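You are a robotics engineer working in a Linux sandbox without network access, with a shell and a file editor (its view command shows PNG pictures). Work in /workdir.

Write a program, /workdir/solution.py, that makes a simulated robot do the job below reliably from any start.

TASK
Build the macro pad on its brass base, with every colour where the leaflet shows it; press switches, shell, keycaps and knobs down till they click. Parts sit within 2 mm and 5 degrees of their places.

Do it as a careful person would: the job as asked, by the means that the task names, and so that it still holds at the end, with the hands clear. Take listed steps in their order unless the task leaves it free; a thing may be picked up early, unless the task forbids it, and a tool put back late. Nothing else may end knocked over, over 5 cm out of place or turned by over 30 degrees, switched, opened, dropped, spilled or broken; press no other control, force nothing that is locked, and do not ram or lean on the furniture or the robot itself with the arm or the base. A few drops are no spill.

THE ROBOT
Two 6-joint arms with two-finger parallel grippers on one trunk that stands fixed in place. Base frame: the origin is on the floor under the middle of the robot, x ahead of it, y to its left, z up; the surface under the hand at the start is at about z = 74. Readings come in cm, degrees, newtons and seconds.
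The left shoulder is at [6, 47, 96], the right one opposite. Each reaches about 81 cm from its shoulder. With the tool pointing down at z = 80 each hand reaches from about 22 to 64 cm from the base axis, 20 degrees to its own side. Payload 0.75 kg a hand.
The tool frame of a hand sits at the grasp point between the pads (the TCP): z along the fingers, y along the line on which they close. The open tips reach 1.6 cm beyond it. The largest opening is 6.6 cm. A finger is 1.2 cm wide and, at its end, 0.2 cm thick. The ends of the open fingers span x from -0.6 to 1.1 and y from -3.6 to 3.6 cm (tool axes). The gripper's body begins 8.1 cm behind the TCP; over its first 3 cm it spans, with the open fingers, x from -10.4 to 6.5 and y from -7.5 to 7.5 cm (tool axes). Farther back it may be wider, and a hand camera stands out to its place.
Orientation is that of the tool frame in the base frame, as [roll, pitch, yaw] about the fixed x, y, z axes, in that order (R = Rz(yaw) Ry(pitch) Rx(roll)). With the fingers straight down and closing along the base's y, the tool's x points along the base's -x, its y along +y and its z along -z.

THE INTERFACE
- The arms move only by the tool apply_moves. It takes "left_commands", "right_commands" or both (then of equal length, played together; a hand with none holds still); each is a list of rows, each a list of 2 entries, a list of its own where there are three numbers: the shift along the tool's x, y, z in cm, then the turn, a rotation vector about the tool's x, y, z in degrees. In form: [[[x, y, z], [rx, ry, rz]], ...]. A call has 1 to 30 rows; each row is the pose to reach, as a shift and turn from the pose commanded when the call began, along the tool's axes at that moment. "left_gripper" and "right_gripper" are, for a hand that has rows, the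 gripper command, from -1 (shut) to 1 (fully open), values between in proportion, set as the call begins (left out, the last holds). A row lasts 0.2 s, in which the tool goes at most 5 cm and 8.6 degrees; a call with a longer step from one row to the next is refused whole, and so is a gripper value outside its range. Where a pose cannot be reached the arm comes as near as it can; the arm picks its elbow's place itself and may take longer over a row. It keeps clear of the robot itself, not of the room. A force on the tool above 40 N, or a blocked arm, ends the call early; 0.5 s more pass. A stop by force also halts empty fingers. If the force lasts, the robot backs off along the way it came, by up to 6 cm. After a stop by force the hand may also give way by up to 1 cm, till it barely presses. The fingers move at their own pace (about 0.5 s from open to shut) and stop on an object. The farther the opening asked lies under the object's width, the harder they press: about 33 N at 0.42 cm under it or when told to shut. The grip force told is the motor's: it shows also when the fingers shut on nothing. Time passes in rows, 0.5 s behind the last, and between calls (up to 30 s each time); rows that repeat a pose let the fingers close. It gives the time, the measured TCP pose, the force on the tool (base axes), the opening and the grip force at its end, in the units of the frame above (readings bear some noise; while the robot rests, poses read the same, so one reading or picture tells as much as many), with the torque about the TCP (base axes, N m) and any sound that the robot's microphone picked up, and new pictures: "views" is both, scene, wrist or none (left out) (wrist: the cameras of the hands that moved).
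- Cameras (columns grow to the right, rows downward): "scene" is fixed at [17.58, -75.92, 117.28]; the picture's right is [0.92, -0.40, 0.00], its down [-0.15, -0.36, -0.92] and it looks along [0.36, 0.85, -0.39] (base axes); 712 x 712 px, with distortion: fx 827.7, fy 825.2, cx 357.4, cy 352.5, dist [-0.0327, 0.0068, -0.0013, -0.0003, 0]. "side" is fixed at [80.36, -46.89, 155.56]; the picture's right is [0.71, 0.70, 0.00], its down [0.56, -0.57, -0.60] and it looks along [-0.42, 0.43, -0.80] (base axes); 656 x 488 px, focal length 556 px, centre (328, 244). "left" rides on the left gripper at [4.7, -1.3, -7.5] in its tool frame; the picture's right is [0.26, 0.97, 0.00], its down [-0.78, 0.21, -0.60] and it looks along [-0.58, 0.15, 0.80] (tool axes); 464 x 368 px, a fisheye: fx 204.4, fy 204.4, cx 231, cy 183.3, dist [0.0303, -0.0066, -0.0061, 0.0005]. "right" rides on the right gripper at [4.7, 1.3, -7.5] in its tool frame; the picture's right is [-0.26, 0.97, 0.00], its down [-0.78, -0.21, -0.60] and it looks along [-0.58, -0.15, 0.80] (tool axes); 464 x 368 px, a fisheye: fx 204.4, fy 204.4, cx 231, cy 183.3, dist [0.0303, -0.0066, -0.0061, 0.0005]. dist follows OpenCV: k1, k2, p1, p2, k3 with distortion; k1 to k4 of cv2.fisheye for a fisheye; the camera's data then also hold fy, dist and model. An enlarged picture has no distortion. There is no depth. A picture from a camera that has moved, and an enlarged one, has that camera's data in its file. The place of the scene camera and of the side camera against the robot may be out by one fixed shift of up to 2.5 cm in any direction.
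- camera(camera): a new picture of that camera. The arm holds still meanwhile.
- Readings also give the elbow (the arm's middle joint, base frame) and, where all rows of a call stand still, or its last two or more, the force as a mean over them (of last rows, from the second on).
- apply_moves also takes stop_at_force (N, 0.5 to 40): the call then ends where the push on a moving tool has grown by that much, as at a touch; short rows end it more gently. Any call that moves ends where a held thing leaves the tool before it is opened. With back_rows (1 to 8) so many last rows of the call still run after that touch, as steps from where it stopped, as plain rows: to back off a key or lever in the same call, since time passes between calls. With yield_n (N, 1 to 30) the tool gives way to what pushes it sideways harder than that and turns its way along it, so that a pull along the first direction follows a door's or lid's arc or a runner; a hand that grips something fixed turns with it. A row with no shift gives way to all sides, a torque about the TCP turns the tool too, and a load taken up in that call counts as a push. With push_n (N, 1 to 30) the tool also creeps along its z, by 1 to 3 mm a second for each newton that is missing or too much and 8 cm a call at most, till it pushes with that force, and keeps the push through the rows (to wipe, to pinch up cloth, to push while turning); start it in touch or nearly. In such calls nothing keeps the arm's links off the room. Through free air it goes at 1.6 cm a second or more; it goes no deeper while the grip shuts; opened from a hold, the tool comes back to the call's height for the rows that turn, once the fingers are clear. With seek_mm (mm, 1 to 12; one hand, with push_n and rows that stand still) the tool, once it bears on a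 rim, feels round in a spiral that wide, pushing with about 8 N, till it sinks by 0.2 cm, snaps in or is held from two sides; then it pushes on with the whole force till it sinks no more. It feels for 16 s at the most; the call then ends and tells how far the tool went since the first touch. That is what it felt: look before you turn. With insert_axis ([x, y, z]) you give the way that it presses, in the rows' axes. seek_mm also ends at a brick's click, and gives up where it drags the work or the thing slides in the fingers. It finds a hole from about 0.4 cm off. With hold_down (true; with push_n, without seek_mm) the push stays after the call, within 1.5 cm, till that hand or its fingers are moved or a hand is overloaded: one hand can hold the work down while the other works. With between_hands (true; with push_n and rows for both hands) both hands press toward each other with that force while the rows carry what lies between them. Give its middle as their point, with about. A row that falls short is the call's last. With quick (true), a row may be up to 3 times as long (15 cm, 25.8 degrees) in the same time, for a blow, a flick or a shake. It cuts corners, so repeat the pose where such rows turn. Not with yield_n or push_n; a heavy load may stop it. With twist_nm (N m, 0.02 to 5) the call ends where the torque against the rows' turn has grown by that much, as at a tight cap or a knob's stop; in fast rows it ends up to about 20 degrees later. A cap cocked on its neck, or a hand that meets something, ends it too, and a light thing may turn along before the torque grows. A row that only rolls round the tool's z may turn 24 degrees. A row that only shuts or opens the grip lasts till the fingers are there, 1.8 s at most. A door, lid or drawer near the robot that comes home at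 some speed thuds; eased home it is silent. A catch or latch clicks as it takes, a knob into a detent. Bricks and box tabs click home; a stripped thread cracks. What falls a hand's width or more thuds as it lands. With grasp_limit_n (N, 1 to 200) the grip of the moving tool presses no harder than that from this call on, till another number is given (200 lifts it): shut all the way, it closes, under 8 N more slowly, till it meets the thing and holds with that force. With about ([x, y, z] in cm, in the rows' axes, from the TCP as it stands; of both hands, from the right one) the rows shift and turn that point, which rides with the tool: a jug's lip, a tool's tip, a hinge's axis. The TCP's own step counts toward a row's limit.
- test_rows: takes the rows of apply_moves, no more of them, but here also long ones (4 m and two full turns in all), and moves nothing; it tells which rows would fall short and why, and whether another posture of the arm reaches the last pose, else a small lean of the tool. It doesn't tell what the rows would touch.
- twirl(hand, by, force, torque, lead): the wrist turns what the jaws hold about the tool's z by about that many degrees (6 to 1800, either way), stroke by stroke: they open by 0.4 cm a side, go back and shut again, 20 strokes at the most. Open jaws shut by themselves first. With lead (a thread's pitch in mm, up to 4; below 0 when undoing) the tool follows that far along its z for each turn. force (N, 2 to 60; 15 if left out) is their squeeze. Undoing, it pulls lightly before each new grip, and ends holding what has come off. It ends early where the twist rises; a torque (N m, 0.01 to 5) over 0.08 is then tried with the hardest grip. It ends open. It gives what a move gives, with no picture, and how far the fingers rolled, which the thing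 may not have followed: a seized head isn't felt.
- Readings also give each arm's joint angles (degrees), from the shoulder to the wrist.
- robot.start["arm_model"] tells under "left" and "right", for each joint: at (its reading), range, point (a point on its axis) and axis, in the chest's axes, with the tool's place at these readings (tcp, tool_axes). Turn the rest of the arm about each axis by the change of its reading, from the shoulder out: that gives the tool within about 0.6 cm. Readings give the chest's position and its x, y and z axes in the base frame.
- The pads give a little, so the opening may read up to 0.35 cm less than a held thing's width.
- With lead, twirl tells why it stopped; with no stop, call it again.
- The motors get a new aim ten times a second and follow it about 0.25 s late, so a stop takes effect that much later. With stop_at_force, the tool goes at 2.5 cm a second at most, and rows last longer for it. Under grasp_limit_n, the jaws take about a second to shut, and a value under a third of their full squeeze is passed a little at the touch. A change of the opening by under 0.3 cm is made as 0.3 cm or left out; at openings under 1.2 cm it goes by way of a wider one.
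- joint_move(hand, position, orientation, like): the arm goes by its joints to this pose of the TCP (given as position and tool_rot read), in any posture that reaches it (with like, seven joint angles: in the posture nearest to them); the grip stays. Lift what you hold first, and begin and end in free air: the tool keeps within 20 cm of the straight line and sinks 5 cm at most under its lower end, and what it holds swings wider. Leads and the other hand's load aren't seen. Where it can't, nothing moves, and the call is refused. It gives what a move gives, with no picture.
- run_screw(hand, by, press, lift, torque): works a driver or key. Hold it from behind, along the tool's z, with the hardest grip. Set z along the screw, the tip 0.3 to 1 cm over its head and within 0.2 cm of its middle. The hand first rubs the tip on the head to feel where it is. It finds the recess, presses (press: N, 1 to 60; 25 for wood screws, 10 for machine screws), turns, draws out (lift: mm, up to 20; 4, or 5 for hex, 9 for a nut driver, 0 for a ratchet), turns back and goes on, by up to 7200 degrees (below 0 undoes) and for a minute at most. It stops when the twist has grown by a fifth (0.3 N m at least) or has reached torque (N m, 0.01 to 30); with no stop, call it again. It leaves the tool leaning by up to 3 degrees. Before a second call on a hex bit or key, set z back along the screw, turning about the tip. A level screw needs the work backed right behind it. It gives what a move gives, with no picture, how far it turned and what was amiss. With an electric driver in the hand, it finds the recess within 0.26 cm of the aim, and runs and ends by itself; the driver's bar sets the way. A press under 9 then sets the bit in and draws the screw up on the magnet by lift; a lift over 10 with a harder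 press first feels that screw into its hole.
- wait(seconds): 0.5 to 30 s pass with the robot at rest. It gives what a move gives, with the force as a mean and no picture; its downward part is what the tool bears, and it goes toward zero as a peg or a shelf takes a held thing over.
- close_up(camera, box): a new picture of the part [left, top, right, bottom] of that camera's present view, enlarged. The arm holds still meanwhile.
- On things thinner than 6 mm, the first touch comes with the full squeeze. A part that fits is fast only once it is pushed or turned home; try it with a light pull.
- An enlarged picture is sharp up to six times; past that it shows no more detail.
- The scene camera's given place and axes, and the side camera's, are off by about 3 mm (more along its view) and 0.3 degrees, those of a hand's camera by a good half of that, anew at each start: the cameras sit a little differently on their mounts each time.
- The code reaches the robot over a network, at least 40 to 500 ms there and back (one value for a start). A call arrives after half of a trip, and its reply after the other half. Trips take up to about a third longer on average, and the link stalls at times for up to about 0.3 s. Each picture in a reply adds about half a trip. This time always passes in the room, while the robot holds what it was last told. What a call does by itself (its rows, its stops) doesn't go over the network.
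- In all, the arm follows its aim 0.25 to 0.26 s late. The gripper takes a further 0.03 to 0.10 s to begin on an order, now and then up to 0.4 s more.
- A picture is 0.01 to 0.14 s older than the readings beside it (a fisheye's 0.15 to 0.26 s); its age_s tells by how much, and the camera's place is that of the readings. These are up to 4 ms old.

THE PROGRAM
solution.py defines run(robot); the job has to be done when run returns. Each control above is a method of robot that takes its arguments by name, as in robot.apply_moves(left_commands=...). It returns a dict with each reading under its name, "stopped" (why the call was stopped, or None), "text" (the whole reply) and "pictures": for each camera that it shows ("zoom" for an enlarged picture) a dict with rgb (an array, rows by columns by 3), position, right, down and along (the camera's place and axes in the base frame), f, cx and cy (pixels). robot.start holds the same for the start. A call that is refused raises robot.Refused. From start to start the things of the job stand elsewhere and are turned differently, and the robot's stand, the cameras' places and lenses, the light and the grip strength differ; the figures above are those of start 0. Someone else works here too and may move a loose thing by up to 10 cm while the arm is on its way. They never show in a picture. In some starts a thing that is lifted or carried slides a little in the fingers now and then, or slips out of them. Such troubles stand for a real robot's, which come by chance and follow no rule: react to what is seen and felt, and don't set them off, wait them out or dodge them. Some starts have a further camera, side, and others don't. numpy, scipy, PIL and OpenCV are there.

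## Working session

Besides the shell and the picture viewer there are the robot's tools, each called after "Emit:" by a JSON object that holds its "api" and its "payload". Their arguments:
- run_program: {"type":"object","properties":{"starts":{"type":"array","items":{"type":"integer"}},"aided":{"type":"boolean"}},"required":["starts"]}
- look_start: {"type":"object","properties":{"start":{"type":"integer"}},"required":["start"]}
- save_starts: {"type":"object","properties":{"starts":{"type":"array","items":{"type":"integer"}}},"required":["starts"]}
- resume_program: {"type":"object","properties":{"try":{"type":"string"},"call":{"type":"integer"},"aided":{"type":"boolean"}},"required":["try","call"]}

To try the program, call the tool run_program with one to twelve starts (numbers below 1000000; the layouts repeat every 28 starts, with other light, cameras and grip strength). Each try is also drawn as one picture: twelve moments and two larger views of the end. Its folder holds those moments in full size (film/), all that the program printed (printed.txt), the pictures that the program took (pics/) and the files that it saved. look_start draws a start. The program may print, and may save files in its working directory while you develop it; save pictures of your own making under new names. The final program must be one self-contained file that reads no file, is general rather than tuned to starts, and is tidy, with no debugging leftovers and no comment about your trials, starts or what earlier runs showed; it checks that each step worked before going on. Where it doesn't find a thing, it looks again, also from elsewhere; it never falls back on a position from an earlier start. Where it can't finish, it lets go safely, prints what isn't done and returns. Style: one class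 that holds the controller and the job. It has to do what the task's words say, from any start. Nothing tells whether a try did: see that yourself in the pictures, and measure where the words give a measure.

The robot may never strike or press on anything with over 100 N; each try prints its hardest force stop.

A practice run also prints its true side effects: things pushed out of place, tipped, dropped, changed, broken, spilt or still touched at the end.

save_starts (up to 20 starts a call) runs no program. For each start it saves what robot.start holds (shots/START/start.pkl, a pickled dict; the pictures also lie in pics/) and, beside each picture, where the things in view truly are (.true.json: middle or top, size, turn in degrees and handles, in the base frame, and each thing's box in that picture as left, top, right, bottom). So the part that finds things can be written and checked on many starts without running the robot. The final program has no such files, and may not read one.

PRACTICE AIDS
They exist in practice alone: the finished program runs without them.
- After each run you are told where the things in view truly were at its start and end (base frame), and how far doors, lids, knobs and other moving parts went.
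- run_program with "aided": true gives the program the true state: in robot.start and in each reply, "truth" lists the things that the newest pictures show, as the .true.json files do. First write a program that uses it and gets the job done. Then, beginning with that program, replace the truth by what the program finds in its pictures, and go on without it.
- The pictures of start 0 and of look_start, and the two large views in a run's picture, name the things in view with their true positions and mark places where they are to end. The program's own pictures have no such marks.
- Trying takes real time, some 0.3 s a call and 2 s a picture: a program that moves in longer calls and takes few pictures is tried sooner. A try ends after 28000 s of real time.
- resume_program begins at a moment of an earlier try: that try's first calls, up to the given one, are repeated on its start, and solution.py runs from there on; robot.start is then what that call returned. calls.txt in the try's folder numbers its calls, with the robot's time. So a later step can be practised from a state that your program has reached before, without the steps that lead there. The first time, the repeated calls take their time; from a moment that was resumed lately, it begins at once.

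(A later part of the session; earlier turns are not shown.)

View /workdir/tmp/a.png

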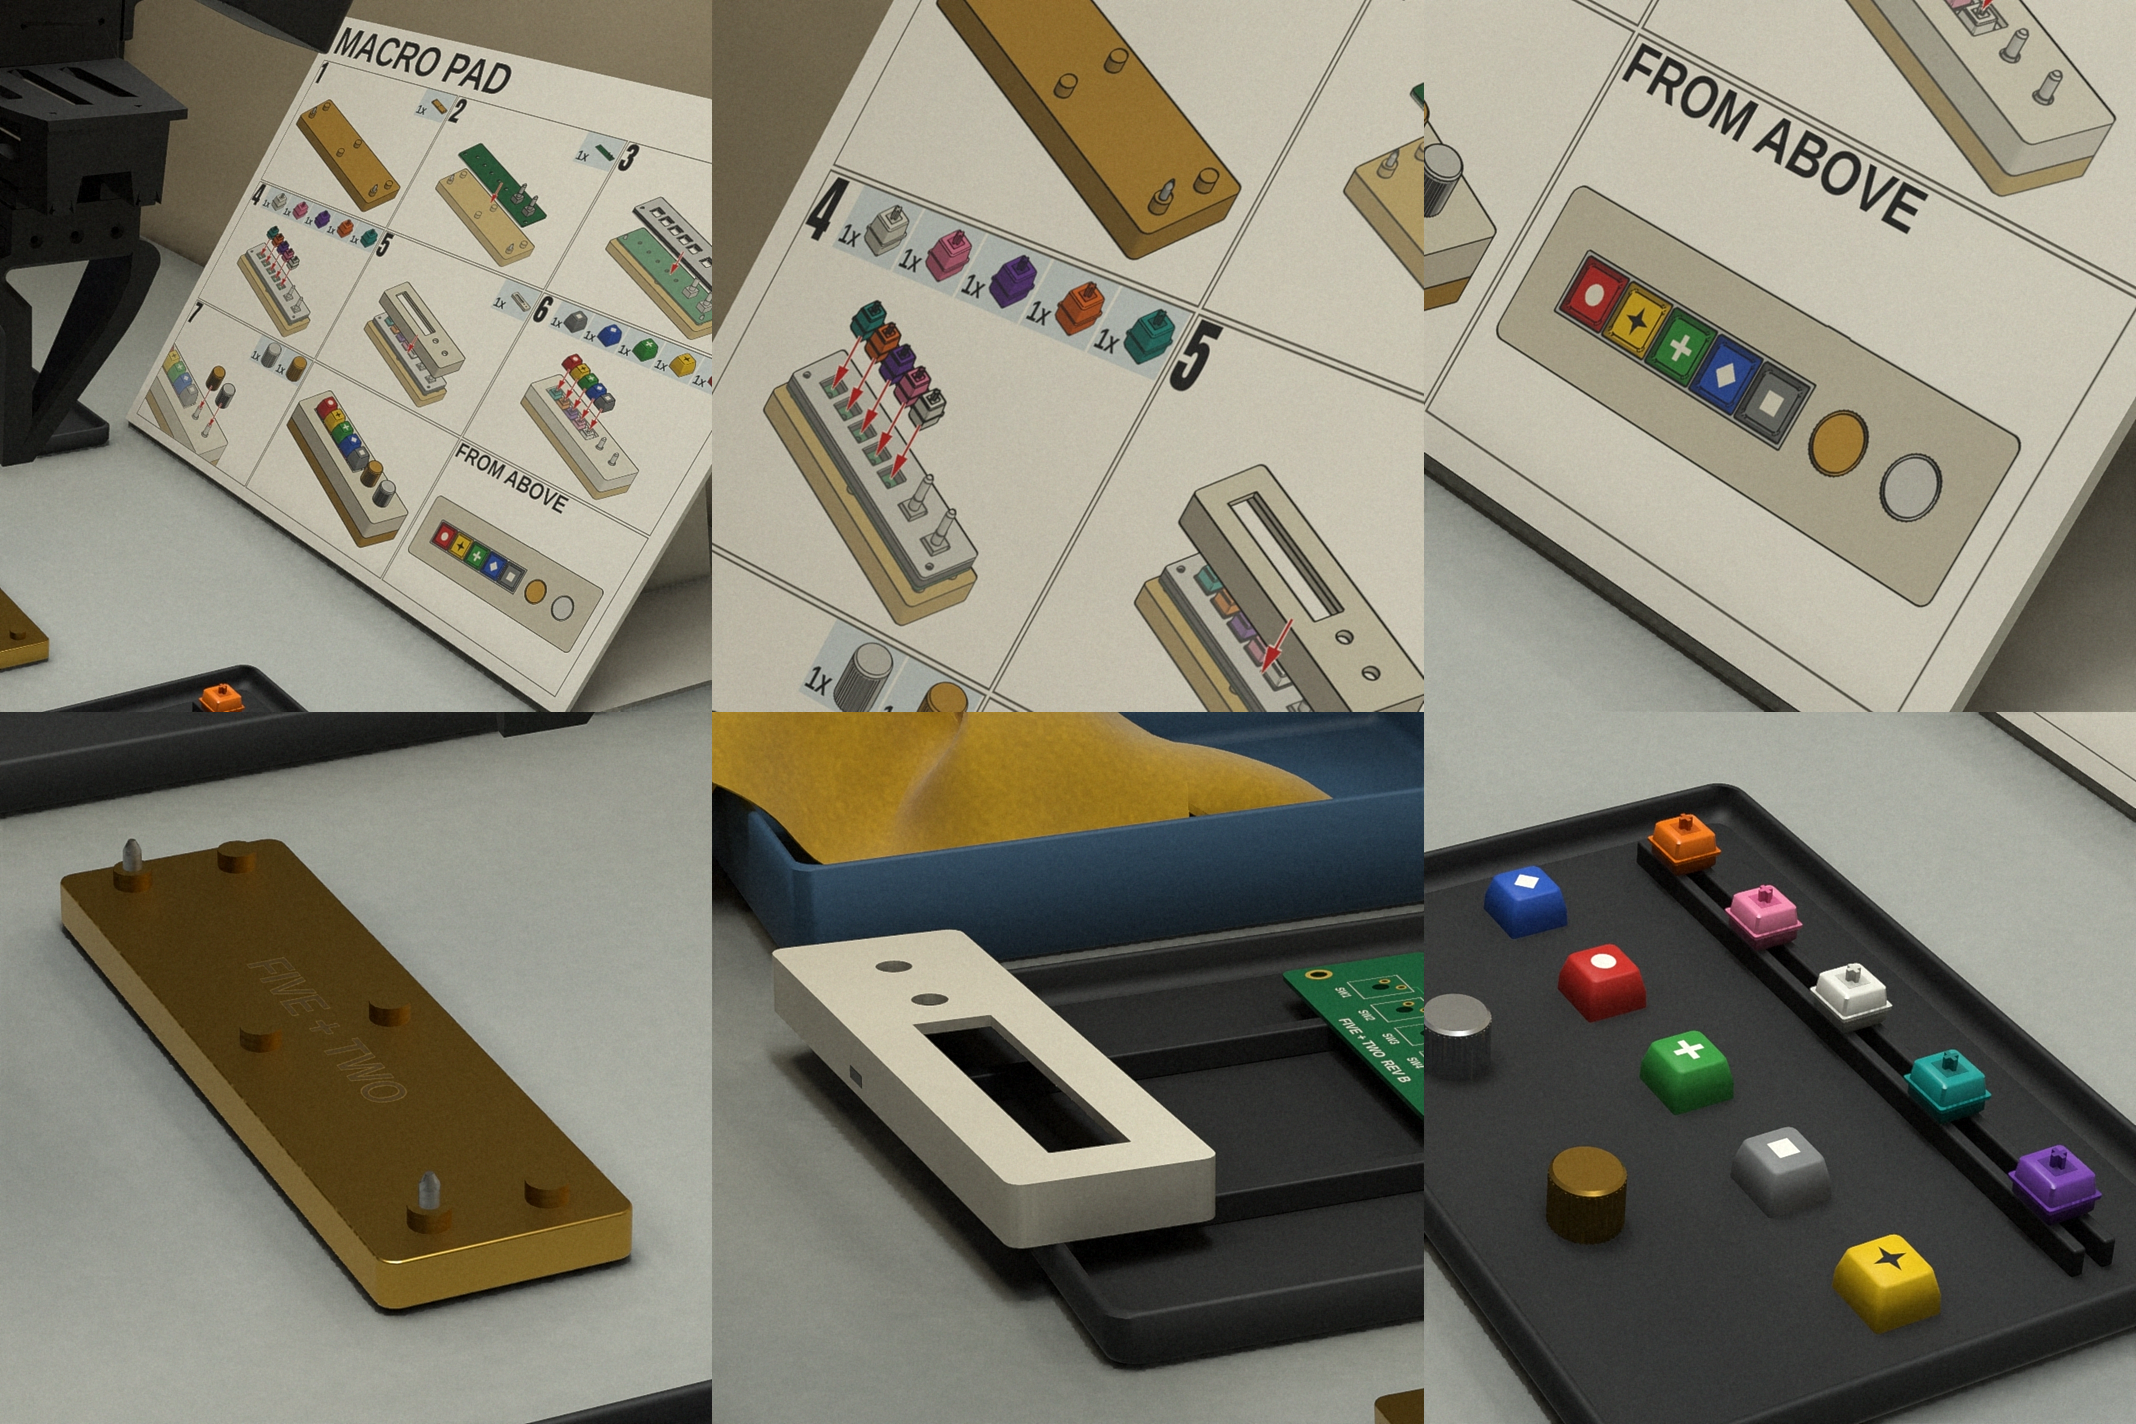

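View /workdir/tmp/b.png

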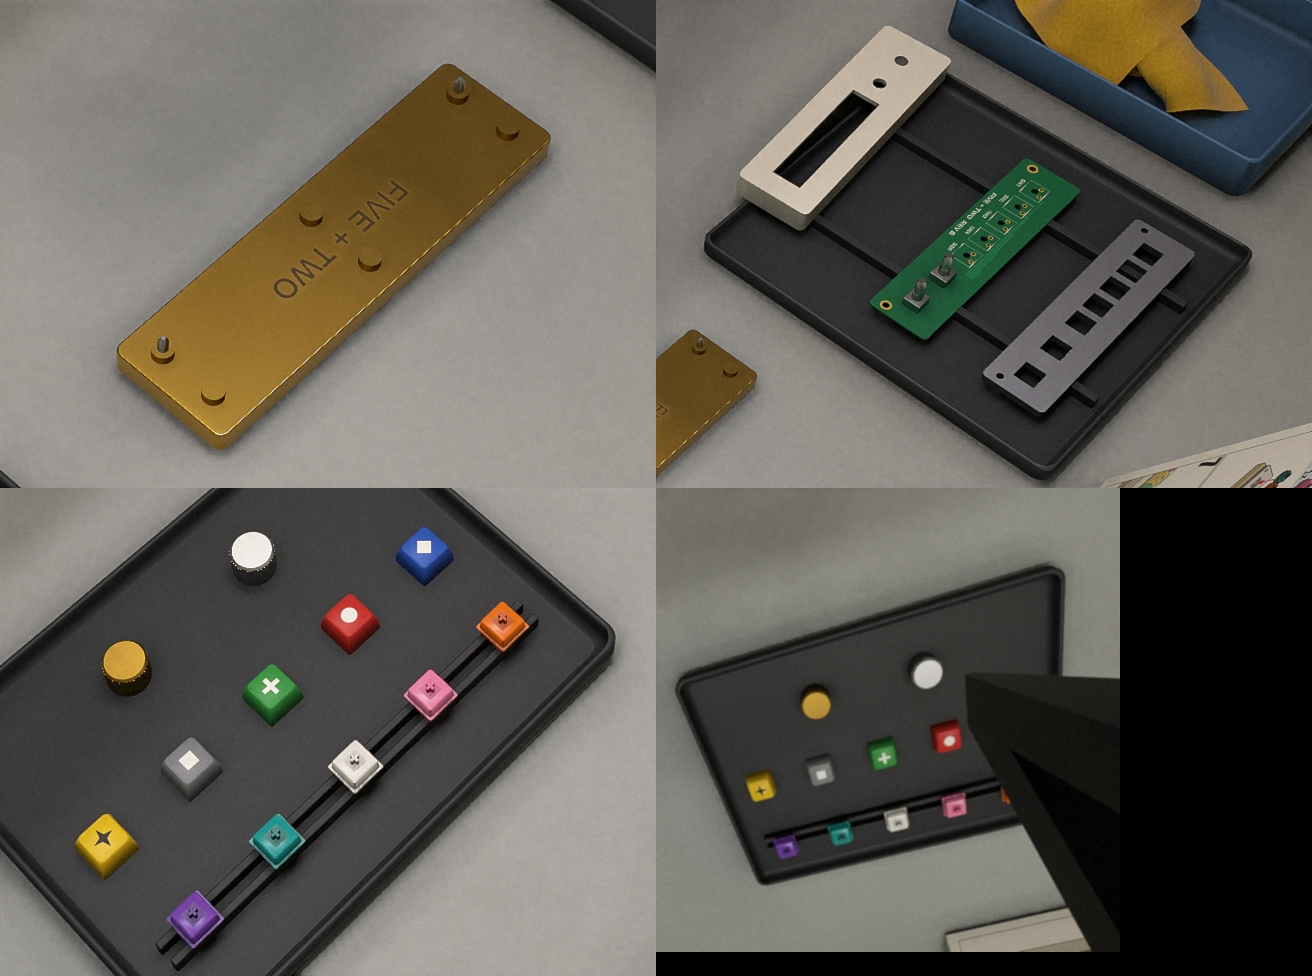

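```bash
cd /workdir
cat > tmp/ortho.py <<'E'
import pickle,numpy as np,cv2,sys
def proj(p,X):
    R=np.array([p['right'],p['down'],p['along']]); c=(X-np.array(p['position']))@R.T
    x,y=c[...,0]/c[...,2],c[...,1]/c[...,2]
    if p.get('model')=='radial':
        k1,k2,p1,p2,k3=p['dist']; r=x*x+y*y; s=1+k1*r+k2*r*r+k3*r**3
        x,y=x*s+2*p1*x*y+p2*(r+2*x*x),y*s+p1*(r+2*y*y)+2*p2*x*y
    return p['f']*x+p['cx'],p.get('fy',p['f'])*y+p['cy']
out=[]
for s,cam in ((1,'side'),(14,'side'),(11,'side'),(13,'side')):
    d=pickle.load(open(f'shots/{s}/start.pkl','rb')); p=d['pictures'][cam]
    xs=np.arange(100,0,-.2); ys=np.arange(75,-75,-.2)
    X=np.stack(list(np.meshgrid(xs,ys,indexing='ij'))+[np.full((len(xs),len(ys)),74.)],-1)
    u,v=proj(p,X); im=cv2.remap(p['rgb'][...,::-1],u.astype('f4'),v.astype('f4'),1)
    for x in range(0,100,10): cv2.line(im,(0,int((100-x)*5)),(750,int((100-x)*5)),(0,0,255),1); cv2.putText(im,str(x),(0,int((100-x)*5)),0,.5,(0,255,255))
    for y in range(-70,71,10): cv2.line(im,(int((75-y)*5),0),(int((75-y)*5),500),(0,0,255),1); cv2.putText(im,str(y),(int((75-y)*5),15),0,.5,(0,255,255))
    out.append(im)
cv2.imwrite('tmp/a.png',np.vstack([np.hstack(out[:2]),np.hstack(out[2:])]))
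E
python3 tmp/ortho.py
cat > solution.py <<'E'
import numpy as np
from scipy.spatial.transform import Rotation as Ro
def pose(r,h):
    return np.array(r[h+'_position']), Ro.from_euler('xyz',r[h+'_tool_rot'],degrees=True).as_matrix()
class C:
    def __init__(s,robot):
        s.robot=robot; s.r=robot.start
        s.cmd={h:pose(s.r,h) for h in('left','right')}
    def go(s,h,p,R,step=3,hold=1,**k):
        p0,R0=s.cmd[h]; d=R0.T@(np.array(p)-p0); w=Ro.from_matrix(R0.T@R).as_rotvec(degrees=True)
        n=int(max(1,np.ceil(np.linalg.norm(d)/step),np.ceil(np.linalg.norm(w)/8)))
        rows=[[list(d*(i+1)/n),list(w*(i+1)/n)] for i in range(n)]; rows+=[rows[-1]]*hold
        s.r=s.robot.apply_moves(**{h+'_commands':rows},**k); s.cmd[h]=(np.array(p,float),R)
        q,Q=pose(s.r,h)
        print(h,'t',s.r['t'],'cmd',np.round(p,2),'err',np.round(q-p,2),np.round(Ro.from_matrix(Q@R.T).as_rotvec(degrees=True),1),'F',s.r[h+'_ft_force'],'J',s.r[h+'_joint angles'],s.r['stopped'])
        return s.r
def run(robot):
    c=C(robot)
    RB=np.array([[0,-1,0],[-1,0,0],[0,0,-1.]]).T
    RA=np.array([[0,1,0],[1,0,0],[0,0,-1.]]).T
    r=c.go('left',[40,30,98],RA,views='wrist')
    print(r['text']); print(r.keys())
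    print(robot.test_rows(right_commands=[[[-10,40,20],[0,0,0]]])['text'])
    c.go('right',[48,-28,92],RB,views='wrist')
    c.go('right',[48,-28,84],RB,views='wrist')
    c.go('right',[34,-3,84],RB,views='both')
    p=np.array([34,-3,84.])
    for ax in range(3):
        for sg in (1,-1):
            for i in range(6):
                p[ax]+=sg*0.2
                c.go('right',p.copy(),RB,hold=0)
    for i in range(3):
        r=robot.wait(seconds=1); print(r['right_position'])
E
```

```text
(no output)
```

View /workdir/tmp/a.png

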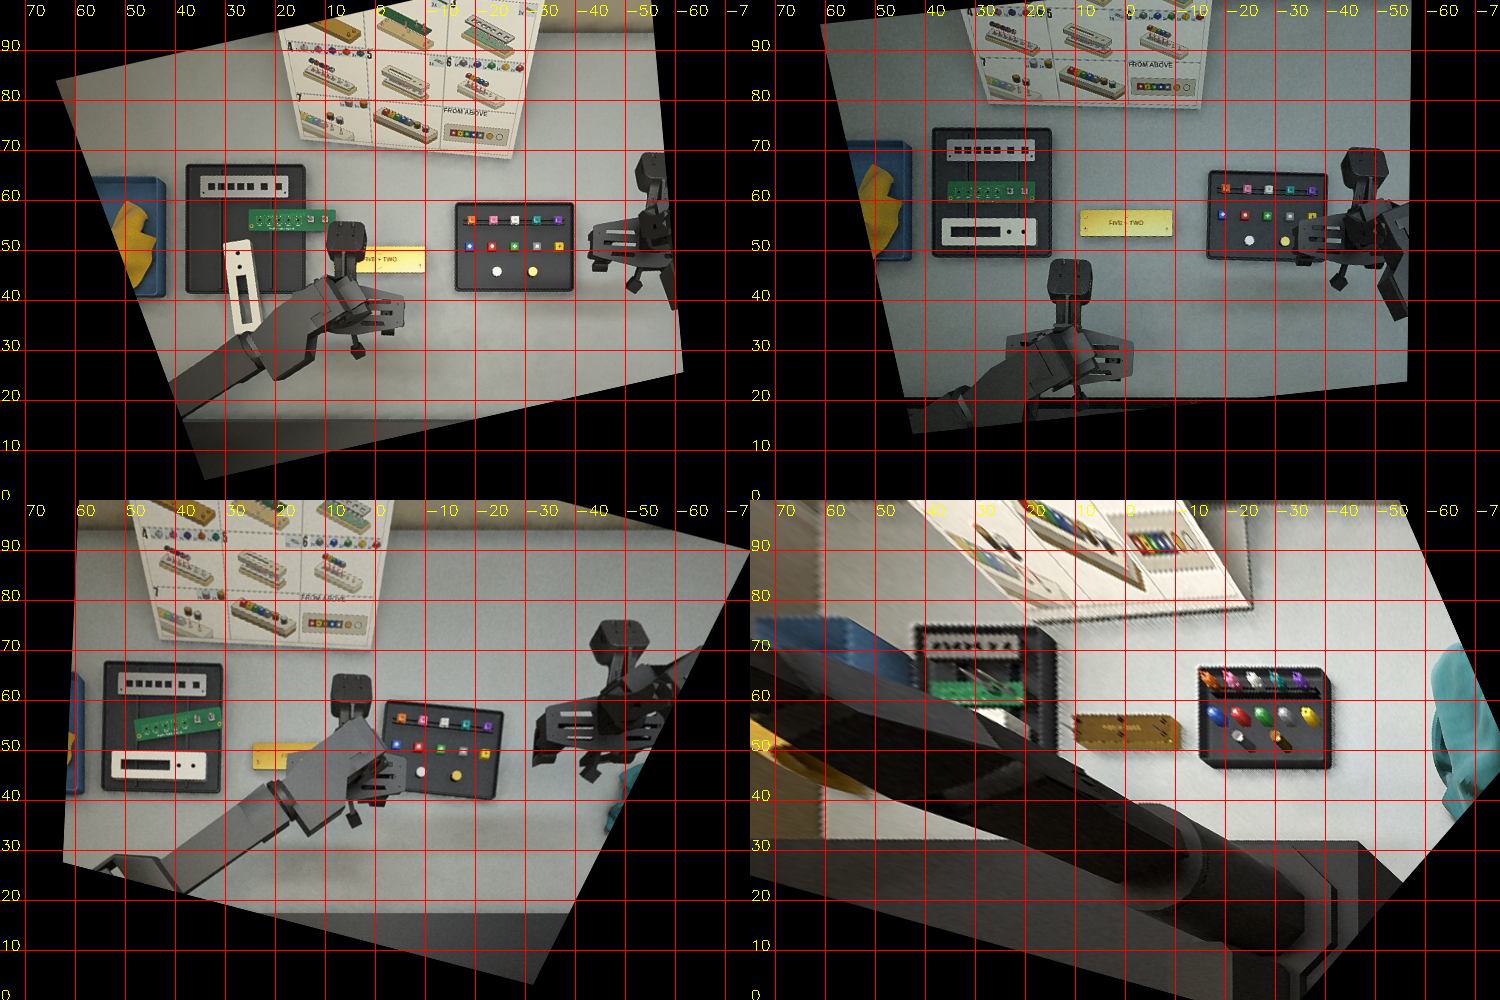

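Emit:
{"api": "run_program", "payload": {"starts": [0]}}

```text
start 0: the program ran to its end; ended at 47 s after 44 calls; force stops 0; side effects: none; picture: runs/004_start0/film.png
truly, at the start (base frame, cm): green pad board middle [55.0, 26.5, 76.4], turned -90.0 degrees; silver pad plate middle [63.1, 26.5, 75.4], turned -90.0 degrees; cream pad shell middle [43.0, 28.6, 76.2], turned 95.0 degrees; teal pad switch middle [55.8, -31.2, 75.8], turned -90.0 degrees; orange pad switch middle [55.8, -18.6, 75.8], turned -90.0 degrees; purple pad switch middle [55.8, -35.4, 75.8], turned -90.0 degrees; pink pad switch middle [55.8, -22.8, 75.8], turned -90.0 degrees; white pad switch middle [55.8, -27.0, 75.8], turned -90.0 degrees; red pad keycap middle [50.8, -22.6, 75.0], turned -90.0 degrees; yellow pad keycap middle [50.8, -35.8, 75.0], turned -90.0 degrees; green pad keycap middle [50.8, -27.0, 75.0], turned -90.0 degrees; blue pad keycap middle [50.8, -18.2, 75.0], turned -90.0 degrees; grey pad keycap middle [50.8, -31.4, 75.0], turned -90.0 degrees; gold pad knob middle [45.8, -30.5, 75.1], turned -90.0 degrees; silver pad knob middle [45.8, -23.5, 75.1], turned -90.0 degrees; black key parts tray middle [50.8, -27.0, 74.7], turned -90.0 degrees
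truly, at the end (base frame, cm): green pad board middle [55.0, 26.5, 76.4], turned -90.0 degrees; silver pad plate middle [63.1, 26.5, 75.4], turned -90.0 degrees; cream pad shell middle [43.0, 28.6, 76.2], turned 95.0 degrees; teal pad switch middle [55.8, -31.2, 75.8], turned -90.0 degrees; orange pad switch middle [55.8, -18.6, 75.8], turned -90.0 degrees; purple pad switch middle [55.8, -35.4, 75.8], turned -90.0 degrees; pink pad switch middle [55.8, -22.8, 75.8], turned -90.0 degrees; white pad switch middle [55.8, -27.0, 75.8], turned -90.0 degrees; red pad keycap middle [50.8, -22.6, 75.0], turned -90.0 degrees; yellow pad keycap middle [50.8, -35.8, 75.0], turned -90.0 degrees; green pad keycap middle [50.8, -27.0, 75.0], turned -90.0 degrees; blue pad keycap middle [50.8, -18.2, 75.0], turned -90.0 degrees; grey pad keycap middle [50.8, -31.4, 75.0], turned -90.0 degrees; gold pad knob middle [45.8, -30.5, 75.1], turned -90.0 degrees; silver pad knob middle [45.8, -23.5, 75.1], turned -90.0 degrees; brass pad base middle [49.0, 0.0, 75.1], turned -90.0 degrees

right t 28.4 cmd [34.  -2.2 84. ] err [ 0.12 -0.   -0.16] [-0.6 -0.2  0.2] F [0.8, 2.0, 1.3] J [58.1, 42.9, 0.0, 66.8, -0.6, 70.7, -31.9] None
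right t 29.3 cmd [34.  -2.4 84. ] err [-0.02 -0.1  -0.59] [-1.  -0.   0.1] F [0.7, 2.7, -0.2] J [58.0, 42.9, 0.0, 67.6, -0.6, 70.3, -31.9] None
right t 30.1 cmd [34.  -2.6 84. ] err [ 0.05 -0.05 -0.74] [-1.1  0.1  0.1] F [1.7, 3.2, -0.3] J [57.9, 42.9, 0.0, 68.0, -0.6, 70.1, -32.0] None
right t 31.0 cmd [34.  -2.8 84. ] err [ 0.   -0.16 -1.09] [-1.4  0.3  0.1] F [2.5, 3.3, -1.5] J [57.7, 42.9, 0.0, 68.8, -0.6, 69.8, -32.2] None
right t 31.9 cmd [34. -3. 84.] err [-0.05 -0.31 -1.46] [-1.8  0.5  0.1] F [3.0, 4.6, -1.4] J [57.6, 42.9, 0.0, 69.5, -0.6, 69.5, -32.3] None
right t 32.7 cmd [34.  -3.  84.2] err [-0.06 -0.35 -1.67] [-1.9  0.6  0.1] F [3.4, 4.9, -0.5] J [57.6, 42.8, 0.0, 69.6, -0.6, 69.5, -32.3] None
right t 33.6 cmd [34.  -3.  84.4] err [-0.06 -0.37 -1.84] [-1.9  0.6  0.1] F [1.5, 2.3, -1.1] J [57.6, 42.8, 0.0, 69.6, -0.6, 69.6, -32.3] None
right t 34.4 cmd [34.  -3.  84.6] err [-0.1  -0.44 -1.96] [-2.1  0.7  0.1] F [1.6, 1.6, -1.8] J [57.6, 42.7, 0.0, 69.6, -0.6, 69.8, -32.3] None
right t 35.3 cmd [34.  -3.  84.8] err [-0.14 -0.5  -2.1 ] [-2.2  0.8  0.1] F [1.4, 0.5, -2.4] J [57.6, 42.7, 0.0, 69.6, -0.6, 70.1, -32.3] None
right t 36.1 cmd [34. -3. 85.] err [-0.15 -0.54 -2.15] [-2.3  0.9  0.1] F [0.3, 0.4, -2.9] J [57.6, 42.5, 0.0, 69.5, -0.6, 70.4, -32.3] None
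right t 37.0 cmd [34.  -3.  85.2] err [-0.16 -0.56 -2.17] [-2.3  0.9  0.1] F [0.2, 0.5, -2.0] J [57.6, 42.3, 0.0, 69.5, -0.6, 70.7, -32.3] None
right t 37.8 cmd [34. -3. 85.] err [-0.13 -0.55 -1.88] [-2.3  0.8  0.1] F [0.3, 2.0, -2.0] J [57.6, 42.3, 0.0, 69.4, -0.6, 70.7, -32.3] None
right t 38.7 cmd [34.  -3.  84.8] err [-0.1  -0.5  -1.66] [-2.1  0.7  0.1] F [0.9, 1.9, 0.1] J [57.6, 42.3, 0.0, 69.4, -0.6, 70.5, -32.3] None
right t 39.5 cmd [34.  -3.  84.6] err [-0.03 -0.41 -1.43] [-1.9  0.6  0.1] F [1.7, 2.5, -1.4] J [57.5, 42.2, 0.0, 69.4, -0.6, 70.2, -32.3] None
right t 40.4 cmd [34.  -3.  84.4] err [ 0.01 -0.3  -1.25] [-1.6  0.4  0.1] F [2.2, 2.9, 0.4] J [57.5, 42.2, 0.0, 69.5, -0.6, 69.9, -32.4] None
right t 41.2 cmd [34.  -3.  84.2] err [ 0.04 -0.25 -1.06] [-1.4  0.3  0.1] F [2.7, 3.8, -0.4] J [57.5, 42.2, 0.0, 69.5, -0.6, 69.7, -32.4] None
right t 42.1 cmd [34. -3. 84.] err [ 0.05 -0.23 -0.84] [-1.3  0.2  0.1] F [1.3, 2.3, -0.3] J [57.5, 42.2, 0.0, 69.5, -0.6, 69.5, -32.4] None
[34.04, -3.24, 83.13]
[34.04, -3.26, 83.13]
[34.03, -3.27, 83.12]
```

```bash
cd /workdir; cat runs/004_start0/printed.txt | cut -c1-200; ls runs/004_start0/pics; python3 -c "
import cv2,numpy as np,glob
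fs=sorted(glob.glob('runs/004_start0/pics/*.png'))[4:]
print(fs)
ims=[cv2.resize(cv2.imread(f),(696,552)) for f in fs][:6]
cv2.imwrite('tmp/a.png',np.vstack([np.hstack(ims[:3]),np.hstack(ims[3:])]))
"
```

```text
left t 3.2 cmd [40 30 98] err [-0.03 -0.15 -0.67] [-0.1  1.2 -0. ] F [3.7, -1.8, 0.0] J [26.5, 6.7, 0.0, 98.3, 0.6, 76.0, -63.7] None
t: 3.2
left_position: [39.97, 29.85, 97.33]
left_tool_rot: [-178.8, 0.1, 90.0]
left_ft_force: [3.7, -1.8, 0.0]
left_wrist_torque: [0.04, 0.09, -0.02]
left_gripper_width: 6.61
left_grip_force: 0.0
left_joint angles: [26.5, 6.7, 0.0, 98.3, 0.6, 76.0, -63.7]
left_elbow: [14.4, 42.8, 125.1]
right_position: [38.52, -30.83, 98.82]
right_tool_rot: [-179.8, -0.4, -179.9]
right_ft_force: [-0.3, -0.2, 0.0]
right_wrist_torque: [-0.01, 0.05, 0.0]
right_gripper_width: 6.61
right_grip_force: 0.1
right_joint angles: [26.4, 2.6, 0.0, 100.7, 0.0, 77.2, 26.2]
right_elbow: [12.5, -43.82, 125.72]
left joints allow a turn about the tool's z of: [110.0, -240.0]
chest position: [-0.01, 0.01, 95.99]
chest axes: [[1.0, 0.0, 0.0], [0.0, 1.0, 0.0], [0.0, 0.0, 1.0]]
dict_keys(['stopped', 'text', 't', 'left_position', 'left_tool_rot', 'left_ft_force', 'left_wrist_torque', 'left_gripper_width', 'left_grip_force', 'left_joint angles', 'left_elbow', 'right_position',
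right hand would fall short: row 1 (row 1: joint 2 at its end (1 is at the shoulder); short by 12.9 cm and 0.0 degrees; no clear posture reaches the last pose from here)
right t 6.7 cmd [ 48 -28  92] err [-0.33  0.    0.25] [ 0.1 -0.1 -0.4] F [-3.3, -2.1, 0.8] J [24.5, 22.9, 0.0, 84.7, 0.0, 72.2, -65.1] None
right t 8.2 cmd [ 48 -28  84] err [0.24 0.23 0.62] [ 0.3 -0.5  0.1] F [0.4, 0.4, 0.9] J [24.5, 29.6, 0.0, 89.5, 0.0, 60.4, -65.7] None
right t 11.1 cmd [34 -3 84] err [ 0.18 -0.34  0.16] [-0.3 -0.4  0.2] F [-2.3, -4.5, 0.0] J [57.3, 40.5, 0.0, 70.7, -0.5, 68.9, -32.7] None
right t 12.2 cmd [34.2 -3.  84. ] err [ 0.04 -0.2   0.17] [-0.3 -0.4  0.2] F [-3.3, -4.8, 0.3] J [57.4, 40.7, 0.0, 70.2, -0.5, 69.2, -32.6] None
right t 13.0 cmd [34.4 -3.  84. ] err [-0.02 -0.14  0.14] [-0.3 -0.4  0.1] F [-3.1, -4.4, 0.3] J [57.3, 41.0, 0.0, 69.7, -0.5, 69.3, -32.7] None
right t 13.9 cmd [34.6 -3.  84. ] err [ 0.02 -0.13  0.19] [-0.2 -0.4  0.1] F [-3.2, -4.6, -0.2] J [57.1, 41.3, 0.0, 69.1, -0.5, 69.7, -32.9] None
right t 14.7 cmd [34.8 -3.  84. ] err [ 0.04 -0.13  0.14] [-0.2 -0.4  0.1] F [-3.9, -4.9, -0.9] J [56.9, 41.5, 0.0, 68.8, -0.5, 69.7, -33.1] None
right t 15.5 cmd [35. -3. 84.] err [-0.   -0.1   0.11] [-0.2 -0.4  0.1] F [-2.5, -4.7, -0.1] J [56.8, 41.8, 0.0, 68.3, -0.6, 69.9, -33.2] None
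right t 16.4 cmd [35.2 -3.  84. ] err [-0.02 -0.14  0.11] [-0.3 -0.4  0.1] F [-2.8, -4.3, -0.5] J [56.5, 42.0, 0.0, 68.0, -0.6, 70.1, -33.4] None
right t 17.2 cmd [35. -3. 84.] err [ 0.2  -0.13  0.13] [-0.3 -0.4  0.1] F [-1.6, -1.0, 1.2] J [56.5, 42.0, 0.0, 67.9, -0.6, 70.1, -33.4] None
right t 18.1 cmd [34.8 -3.  84. ] err [ 0.25 -0.1   0.04] [-0.4 -0.3  0.2] F [0.9, 1.7, 0.1] J [56.7, 42.0, 0.0, 68.0, -0.6, 70.1, -33.3] None
right t 18.9 cmd [34.6 -3.  84. ] err [ 0.25 -0.16 -0.14] [-0.6 -0.2  0.2] F [1.3, 2.3, 0.1] J [56.8, 42.0, 0.0, 68.4, -0.6, 70.0, -33.2] None
right t 19.8 cmd [34.4 -3.  84. ] err [ 0.31 -0.09 -0.19] [-0.6 -0.2  0.2] F [1.2, 1.5, 1.6] J [57.0, 42.0, 0.0, 68.5, -0.6, 69.9, -33.0] None
right t 20.6 cmd [34.2 -3.  84. ] err [ 0.3  -0.2  -0.42] [-0.8 -0.1  0.2] F [1.5, 2.1, 0.5] J [57.2, 42.0, 0.0, 69.0, -0.6, 69.7, -32.9] None
right t 21.6 cmd [34. -3. 84.] err [ 0.23 -0.23 -0.61] [-1.   0.1  0.2] F [1.4, 3.2, -0.1] J [57.4, 42.0, 0.0, 69.5, -0.6, 69.5, -32.7] None
right t 22.5 cmd [34.  -2.8 84. ] err [ 0.16 -0.39 -0.66] [-1.   0.1  0.2] F [1.1, -1.1, -0.5] J [57.5, 42.0, 0.0, 69.5, -0.6, 69.5, -32.6] None
right t 23.3 cmd [34.  -2.6 84. ] err [ 0.18 -0.34 -0.4 ] [-0.7 -0.1  0.2] F [-2.1, -3.9, 0.8] J [57.6, 42.0, 0.0, 68.9, -0.6, 69.6, -32.4] None
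right t 24.2 cmd [34.  -2.4 84. ] err [ 0.2  -0.29 -0.07] [-0.5 -0.3  0.2] F [-3.4, -4.2, -0.5] J [57.7, 42.0, 0.0, 68.3, -0.6, 70.0, -32.3] None
right t 25.0 cmd [34.  -2.2 84. ] err [ 0.22 -0.27  0.13] [-0.3 -0.4  0.1] F [-2.7, -4.5, -0.9] J [57.8, 42.1, 0.0, 67.8, -0.6, 70.2, -32.2] None
right t 25.9 cmd [34. -2. 84.] err [ 0.24 -0.25  0.13] [-0.3 -0.4  0.2] F [-3.4, -4.0, 0.1] J [58.0, 42.5, 0.0, 67.0, -0.6, 70.6, -32.0] None
right t 26.7 cmd [34.  -1.8 84. ] err [ 0.25 -0.24  0.1 ] [-0.3 -0.4  0.2] F [-2.6, -3.9, -0.2] J [58.1, 42.9, 0.0, 66.3, -0.6, 70.9, -31.9] None
right t 27.6 cmd [34. -2. 84.] err [ 0.25 -0.05  0.1 ] [-0.3 -0.4  0.2] F [1.3, 0.6, 0.8] J [58.1, 42.9, 0.0, 66.3, -0.6, 70.9, -31.9] None
right t 28.4 cmd [34.  -2.2 84. ] err [ 0.12 -0.   -0.16] [-0.6 -0.2  0.2] F [0.8, 2.0, 1.3] J [58.1, 42.9, 0.0, 66.8, -0.6, 70.7, -31.9] None
right t 29.3 cmd [34.  -2.4 84. ] err [-0.02 -0.1  -0.59] [-1.  -0.   0.1] F [0.7, 2.7, -0.2] J [58.0, 42.9, 0.0, 67.6, -0.6, 70.3, -31.9] None
right t 30.1 cmd [34.  -2.6 84. ] err [ 0.05 -0.05 -0.74] [-1.1  0.1  0.1] F [1.7, 3.2, -0.3] J [57.9, 42.9, 0.0, 68.0, -0.6, 70.1, -32.0] None
right t 31.0 cmd [34.  -2.8 84. ] err [ 0.   -0.16 -1.09] [-1.4  0.3  0.1] F [2.5, 3.3, -1.5] J [57.7, 42.9, 0.0, 68.8, -0.6, 69.8, -32.2] None
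right t 31.9 cmd [34. -3. 84.] err [-0.05 -0.31 -1.46] [-1.8  0.5  0.1] F [3.0, 4.6, -1.4] J [57.6, 42.9, 0.0, 69.5, -0.6, 69.5, -32.3] None
right t 32.7 cmd [34.  -3.  84.2] err [-0.06 -0.35 -1.67] [-1.9  0.6  0.1] F [3.4, 4.9, -0.5] J [57.6, 42.8, 0.0, 69.6, -0.6, 69.5, -32.3] None
right t 33.6 cmd [34.  -3.  84.4] err [-0.06 -0.37 -1.84] [-1.9  0.6  0.1] F [1.5, 2.3, -1.1] J [57.6, 42.8, 0.0, 69.6, -0.6, 69.6, -32.3] None
right t 34.4 cmd [34.  -3.  84.6] err [-0.1  -0.44 -1.96] [-2.1  0.7  0.1] F [1.6, 1.6, -1.8] J [57.6, 42.7, 0.0, 69.6, -0.6, 69.8, -32.3] None
right t 35.3 cmd [34.  -3.  84.8] err [-0.14 -0.5  -2.1 ] [-2.2  0.8  0.1] F [1.4, 0.5, -2.4] J [57.6, 42.7, 0.0, 69.6, -0.6, 70.1, -32.3] None
right t 36.1 cmd [34. -3. 85.] err [-0.15 -0.54 -2.15] [-2.3  0.9  0.1] F [0.3, 0.4, -2.9] J [57.6, 42.5, 0.0, 69.5, -0.6, 70.4, -32.3] None
right t 37.0 cmd [34.  -3.  85.2] err [-0.16 -0.56 -2.17] [-2.3  0.9  0.1] F [0.2, 0.5, -2.0] J [57.6, 42.3, 0.0, 69.5, -0.6, 70.7, -32.3] None
right t 37.8 cmd [34. -3. 85.] err [-0.13 -0.55 -1.88] [-2.3  0.8  0.1] F [0.3, 2.0, -2.0] J [57.6, 42.3, 0.0, 69.4, -0.6, 70.7, -32.3] None
right t 38.7 cmd [34.  -3.  84.8] err [-0.1  -0.5  -1.66] [-2.1  0.7  0.1] F [0.9, 1.9, 0.1] J [57.6, 42.3, 0.0, 69.4, -0.6, 70.5, -32.3] None
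right t 39.5 cmd [34.  -3.  84.6] err [-0.03 -0.41 -1.43] [-1.9  0.6  0.1] F [1.7, 2.5, -1.4] J [57.5, 42.2, 0.0, 69.4, -0.6, 70.2, -32.3] None
right t 40.4 cmd [34.  -3.  84.4] err [ 0.01 -0.3  -1.25] [-1.6  0.4  0.1] F [2.2, 2.9, 0.4] J [57.5, 42.2, 0.0, 69.5, -0.6, 69.9, -32.4] None
right t 41.2 cmd [34.  -3.  84.2] err [ 0.04 -0.25 -1.06] [-1.4  0.3  0.1] F [2.7, 3.8, -0.4] J [57.5, 42.2, 0.0, 69.5, -0.6, 69.7, -32.4] None
right t 42.1 cmd [34. -3. 84.] err [ 0.05 -0.23 -0.84] [-1.3  0.2  0.1] F [1.3, 2.3, -0.3] J [57.5, 42.2, 0.0, 69.5, -0.6, 69.5, -32.4] None
[34.04, -3.24, 83.13]
[34.04, -3.26, 83.13]
[34.03, -3.27, 83.12]
000_left.json
000_left.png
000_right.json
000_right.png
000_scene.json
000_scene.png
000_side.json
000_side.png
001_left.json
001_left.png
003_right.json
003_right.png
005_right.json
005_right.png
006_right.json
006_right.png
006_scene.json
006_scene.png
['runs/004_start0/pics/001_left.png', 'runs/004_start0/pics/003_right.png', 'runs/004_start0/pics/005_right.png', 'runs/004_start0/pics/006_right.png', 'runs/004_start0/pics/006_scene.png']Traceback (most recent call last):
  File "<string>", line 6, in <module>
    cv2.imwrite('tmp/a.png',np.vstack([np.hstack(ims[:3]),np.hstack(ims[3:])]))
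                            ~~~~~~~~~^^^^^^^^^^^^^^^^^^^^^^^^^^^^^^^^^^^^^^^^^
    return _nx.concatenate(arrs, 0, dtype=dtype, casting=casting)
           ~~~~~~~~~~~~~~~^^^^^^^^^^^^^^^^^^^^^^^^^^^^^^^^^^^^^^^
ValueError: all the input array dimensions except for the concatenation axis must match exactly, but along dimension 1, the array at index 0 has size 2088 and the array at index 1 has size 1392
```

View /workdir/tmp/a.png

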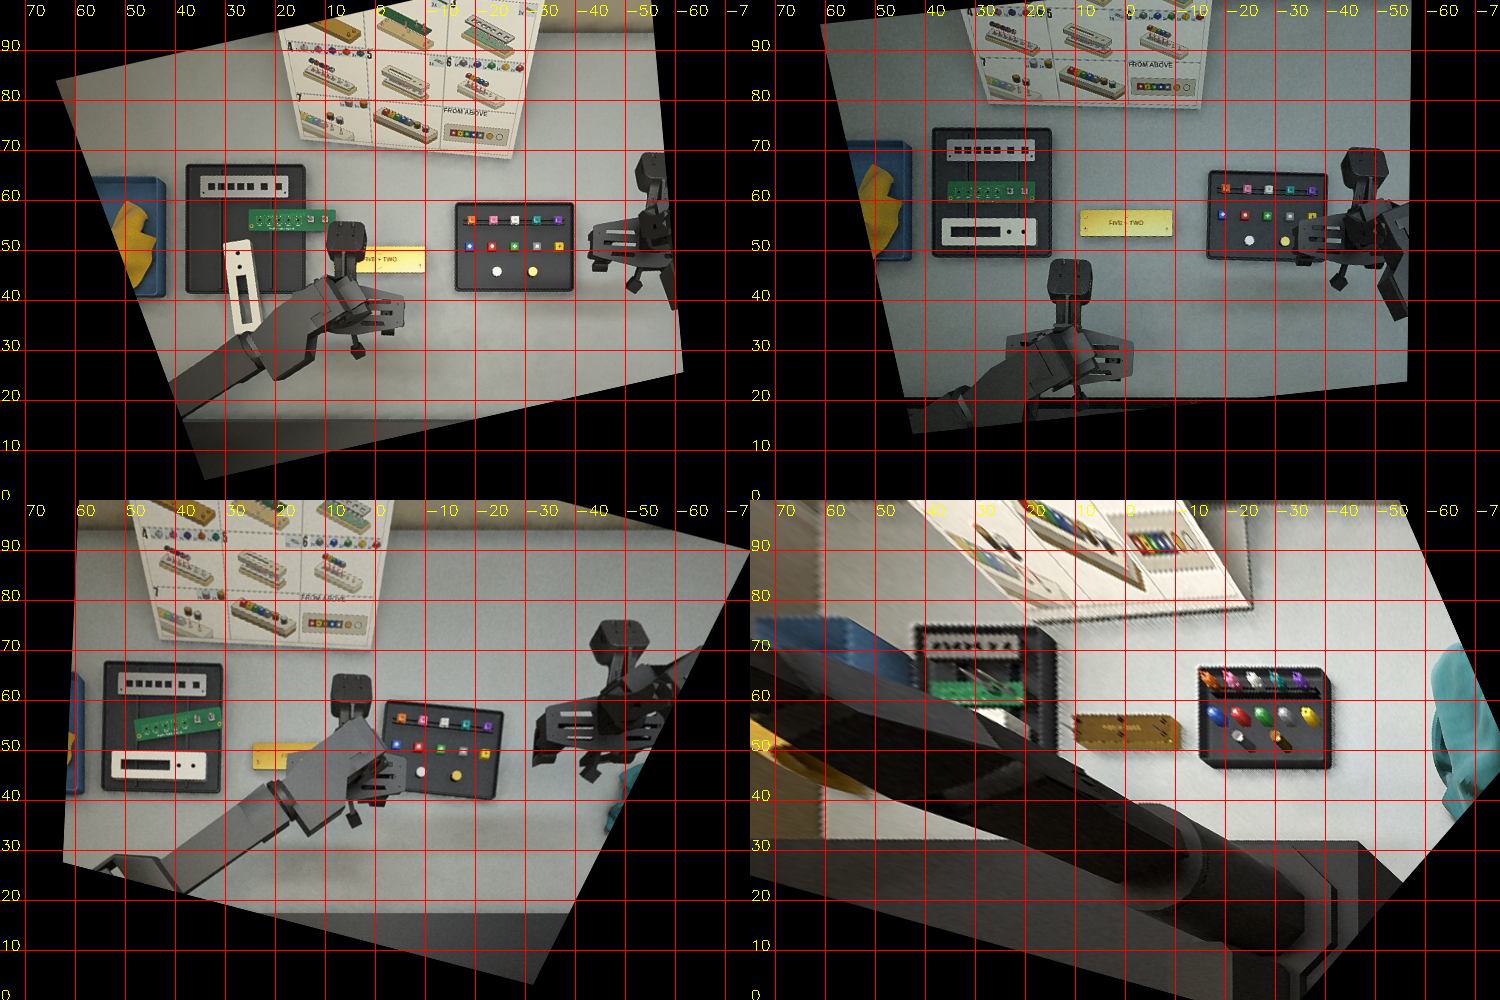

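```bash
cd /workdir; cat > mont.py <<'E'
#!/usr/bin/env python3
"""mont.py out cols width files..."""
import sys,cv2,numpy as np,os
def mont(ims,cols,w,labels=None):
    ims=[cv2.resize(i,(w,int(i.shape[0]*w/i.shape[1])),interpolation=cv2.INTER_AREA if i.shape[1]>w else cv2.INTER_CUBIC) for i in ims]
    h=max(i.shape[0] for i in ims); rows=-(-len(ims)//cols)
    o=np.zeros((rows*h,cols*w,3),np.uint8)
    for k,i in enumerate(ims):
        o[k//cols*h:k//cols*h+i.shape[0],k%cols*w:k%cols*w+w]=i
        if labels: cv2.putText(o,labels[k],(k%cols*w+3,k//cols*h+14),0,.45,(0,255,255),1)
    return o
if __name__=='__main__':
    fs=sys.argv[4:]
    cv2.imwrite(sys.argv[1],mont([cv2.imread(f) for f in fs],int(sys.argv[2]),int(sys.argv[3]),[os.path.basename(f)[:-4] for f in fs]))
E
chmod +x mont.py; ./mont.py tmp/a.png 2 696 runs/004_start0/pics/00[1-6]_{left,right}.png 2>&1 | tail -1; ./mont.py tmp/a.png 2 696 runs/004_start0/pics/001_left.png runs/004_start0/pics/00[356]_right.png
cat > solution.py <<'E'
import numpy as np
from scipy.spatial.transform import Rotation as Ro
def pose(r,h):
    return np.array(r[h+'_position']), Ro.from_euler('xyz',r[h+'_tool_rot'],degrees=True).as_matrix()
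class C:
    def __init__(s,robot):
        s.robot=robot; s.r=robot.start
        s.cmd={h:pose(s.r,h) for h in('left','right')}
    def go(s,h,p,R,step=3,hold=1,**k):
        p0,R0=s.cmd[h]; d=R0.T@(np.array(p)-p0); w=Ro.from_matrix(R0.T@R).as_rotvec(degrees=True)
        n=int(max(1,np.ceil(np.linalg.norm(d)/step),np.ceil(np.linalg.norm(w)/8)))
        rows=[[list(d*(i+1)/n),list(w*(i+1)/n)] for i in range(n)]; rows+=[rows[-1]]*hold
        s.r=s.robot.apply_moves(**{h+'_commands':rows},**k); s.cmd[h]=(np.array(p,float),R)
        q,Q=pose(s.r,h)
        print(h,'t',s.r['t'],'cmd',np.round(p,2),'err',np.round(q-p,2),np.round(Ro.from_matrix(Q@R.T).as_rotvec(degrees=True),1),'F',s.r[h+'_ft_force'],'J',s.r[h+'_joint angles'],s.r['stopped'])
        return s.r
def run(robot):
    c=C(robot)
    RB=np.array([[0,-1,0],[-1,0,0],[0,0,-1.]]).T
    RA=np.array([[0,1,0],[1,0,0],[0,0,-1.]]).T
    r=c.go('left',[47,12,86],RA,views='wrist')
    robot.close_up(camera='left',box=[116,68,348,300])
    r=c.go('left',[48.5,11.5,79],RA,views='wrist')
    robot.close_up(camera='left',box=[116,68,348,300])
    robot.close_up(camera='left',box=[193,145,271,223])
    r=c.go('left',[48.5,11.5,79],RA,views='both',left_gripper=-1,hold=4)
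    robot.close_up(camera='left',box=[116,68,348,300])
    r=c.go('left',[48.5,11.5,74.5],RA,step=.3,views='both',stop_at_force=6)
    print(r['text'])
    c.cmd['left']=pose(r,'left')
    p=c.cmd['left'][0]+[0,0,.6]
    r=c.go('left',p,RA,views='both')
    for i in range(6):
        p=p+[0,-1,0]
        r=c.go('left',p,RA,step=.3,views='scene')
    print([t for t in r['truth'] if 'base' in t['name']] if isinstance(r['truth'],list) else r['truth'])
    r=c.go('left',p+[0,2,10],RA,views='both')
E
```

```text
(no output)
```

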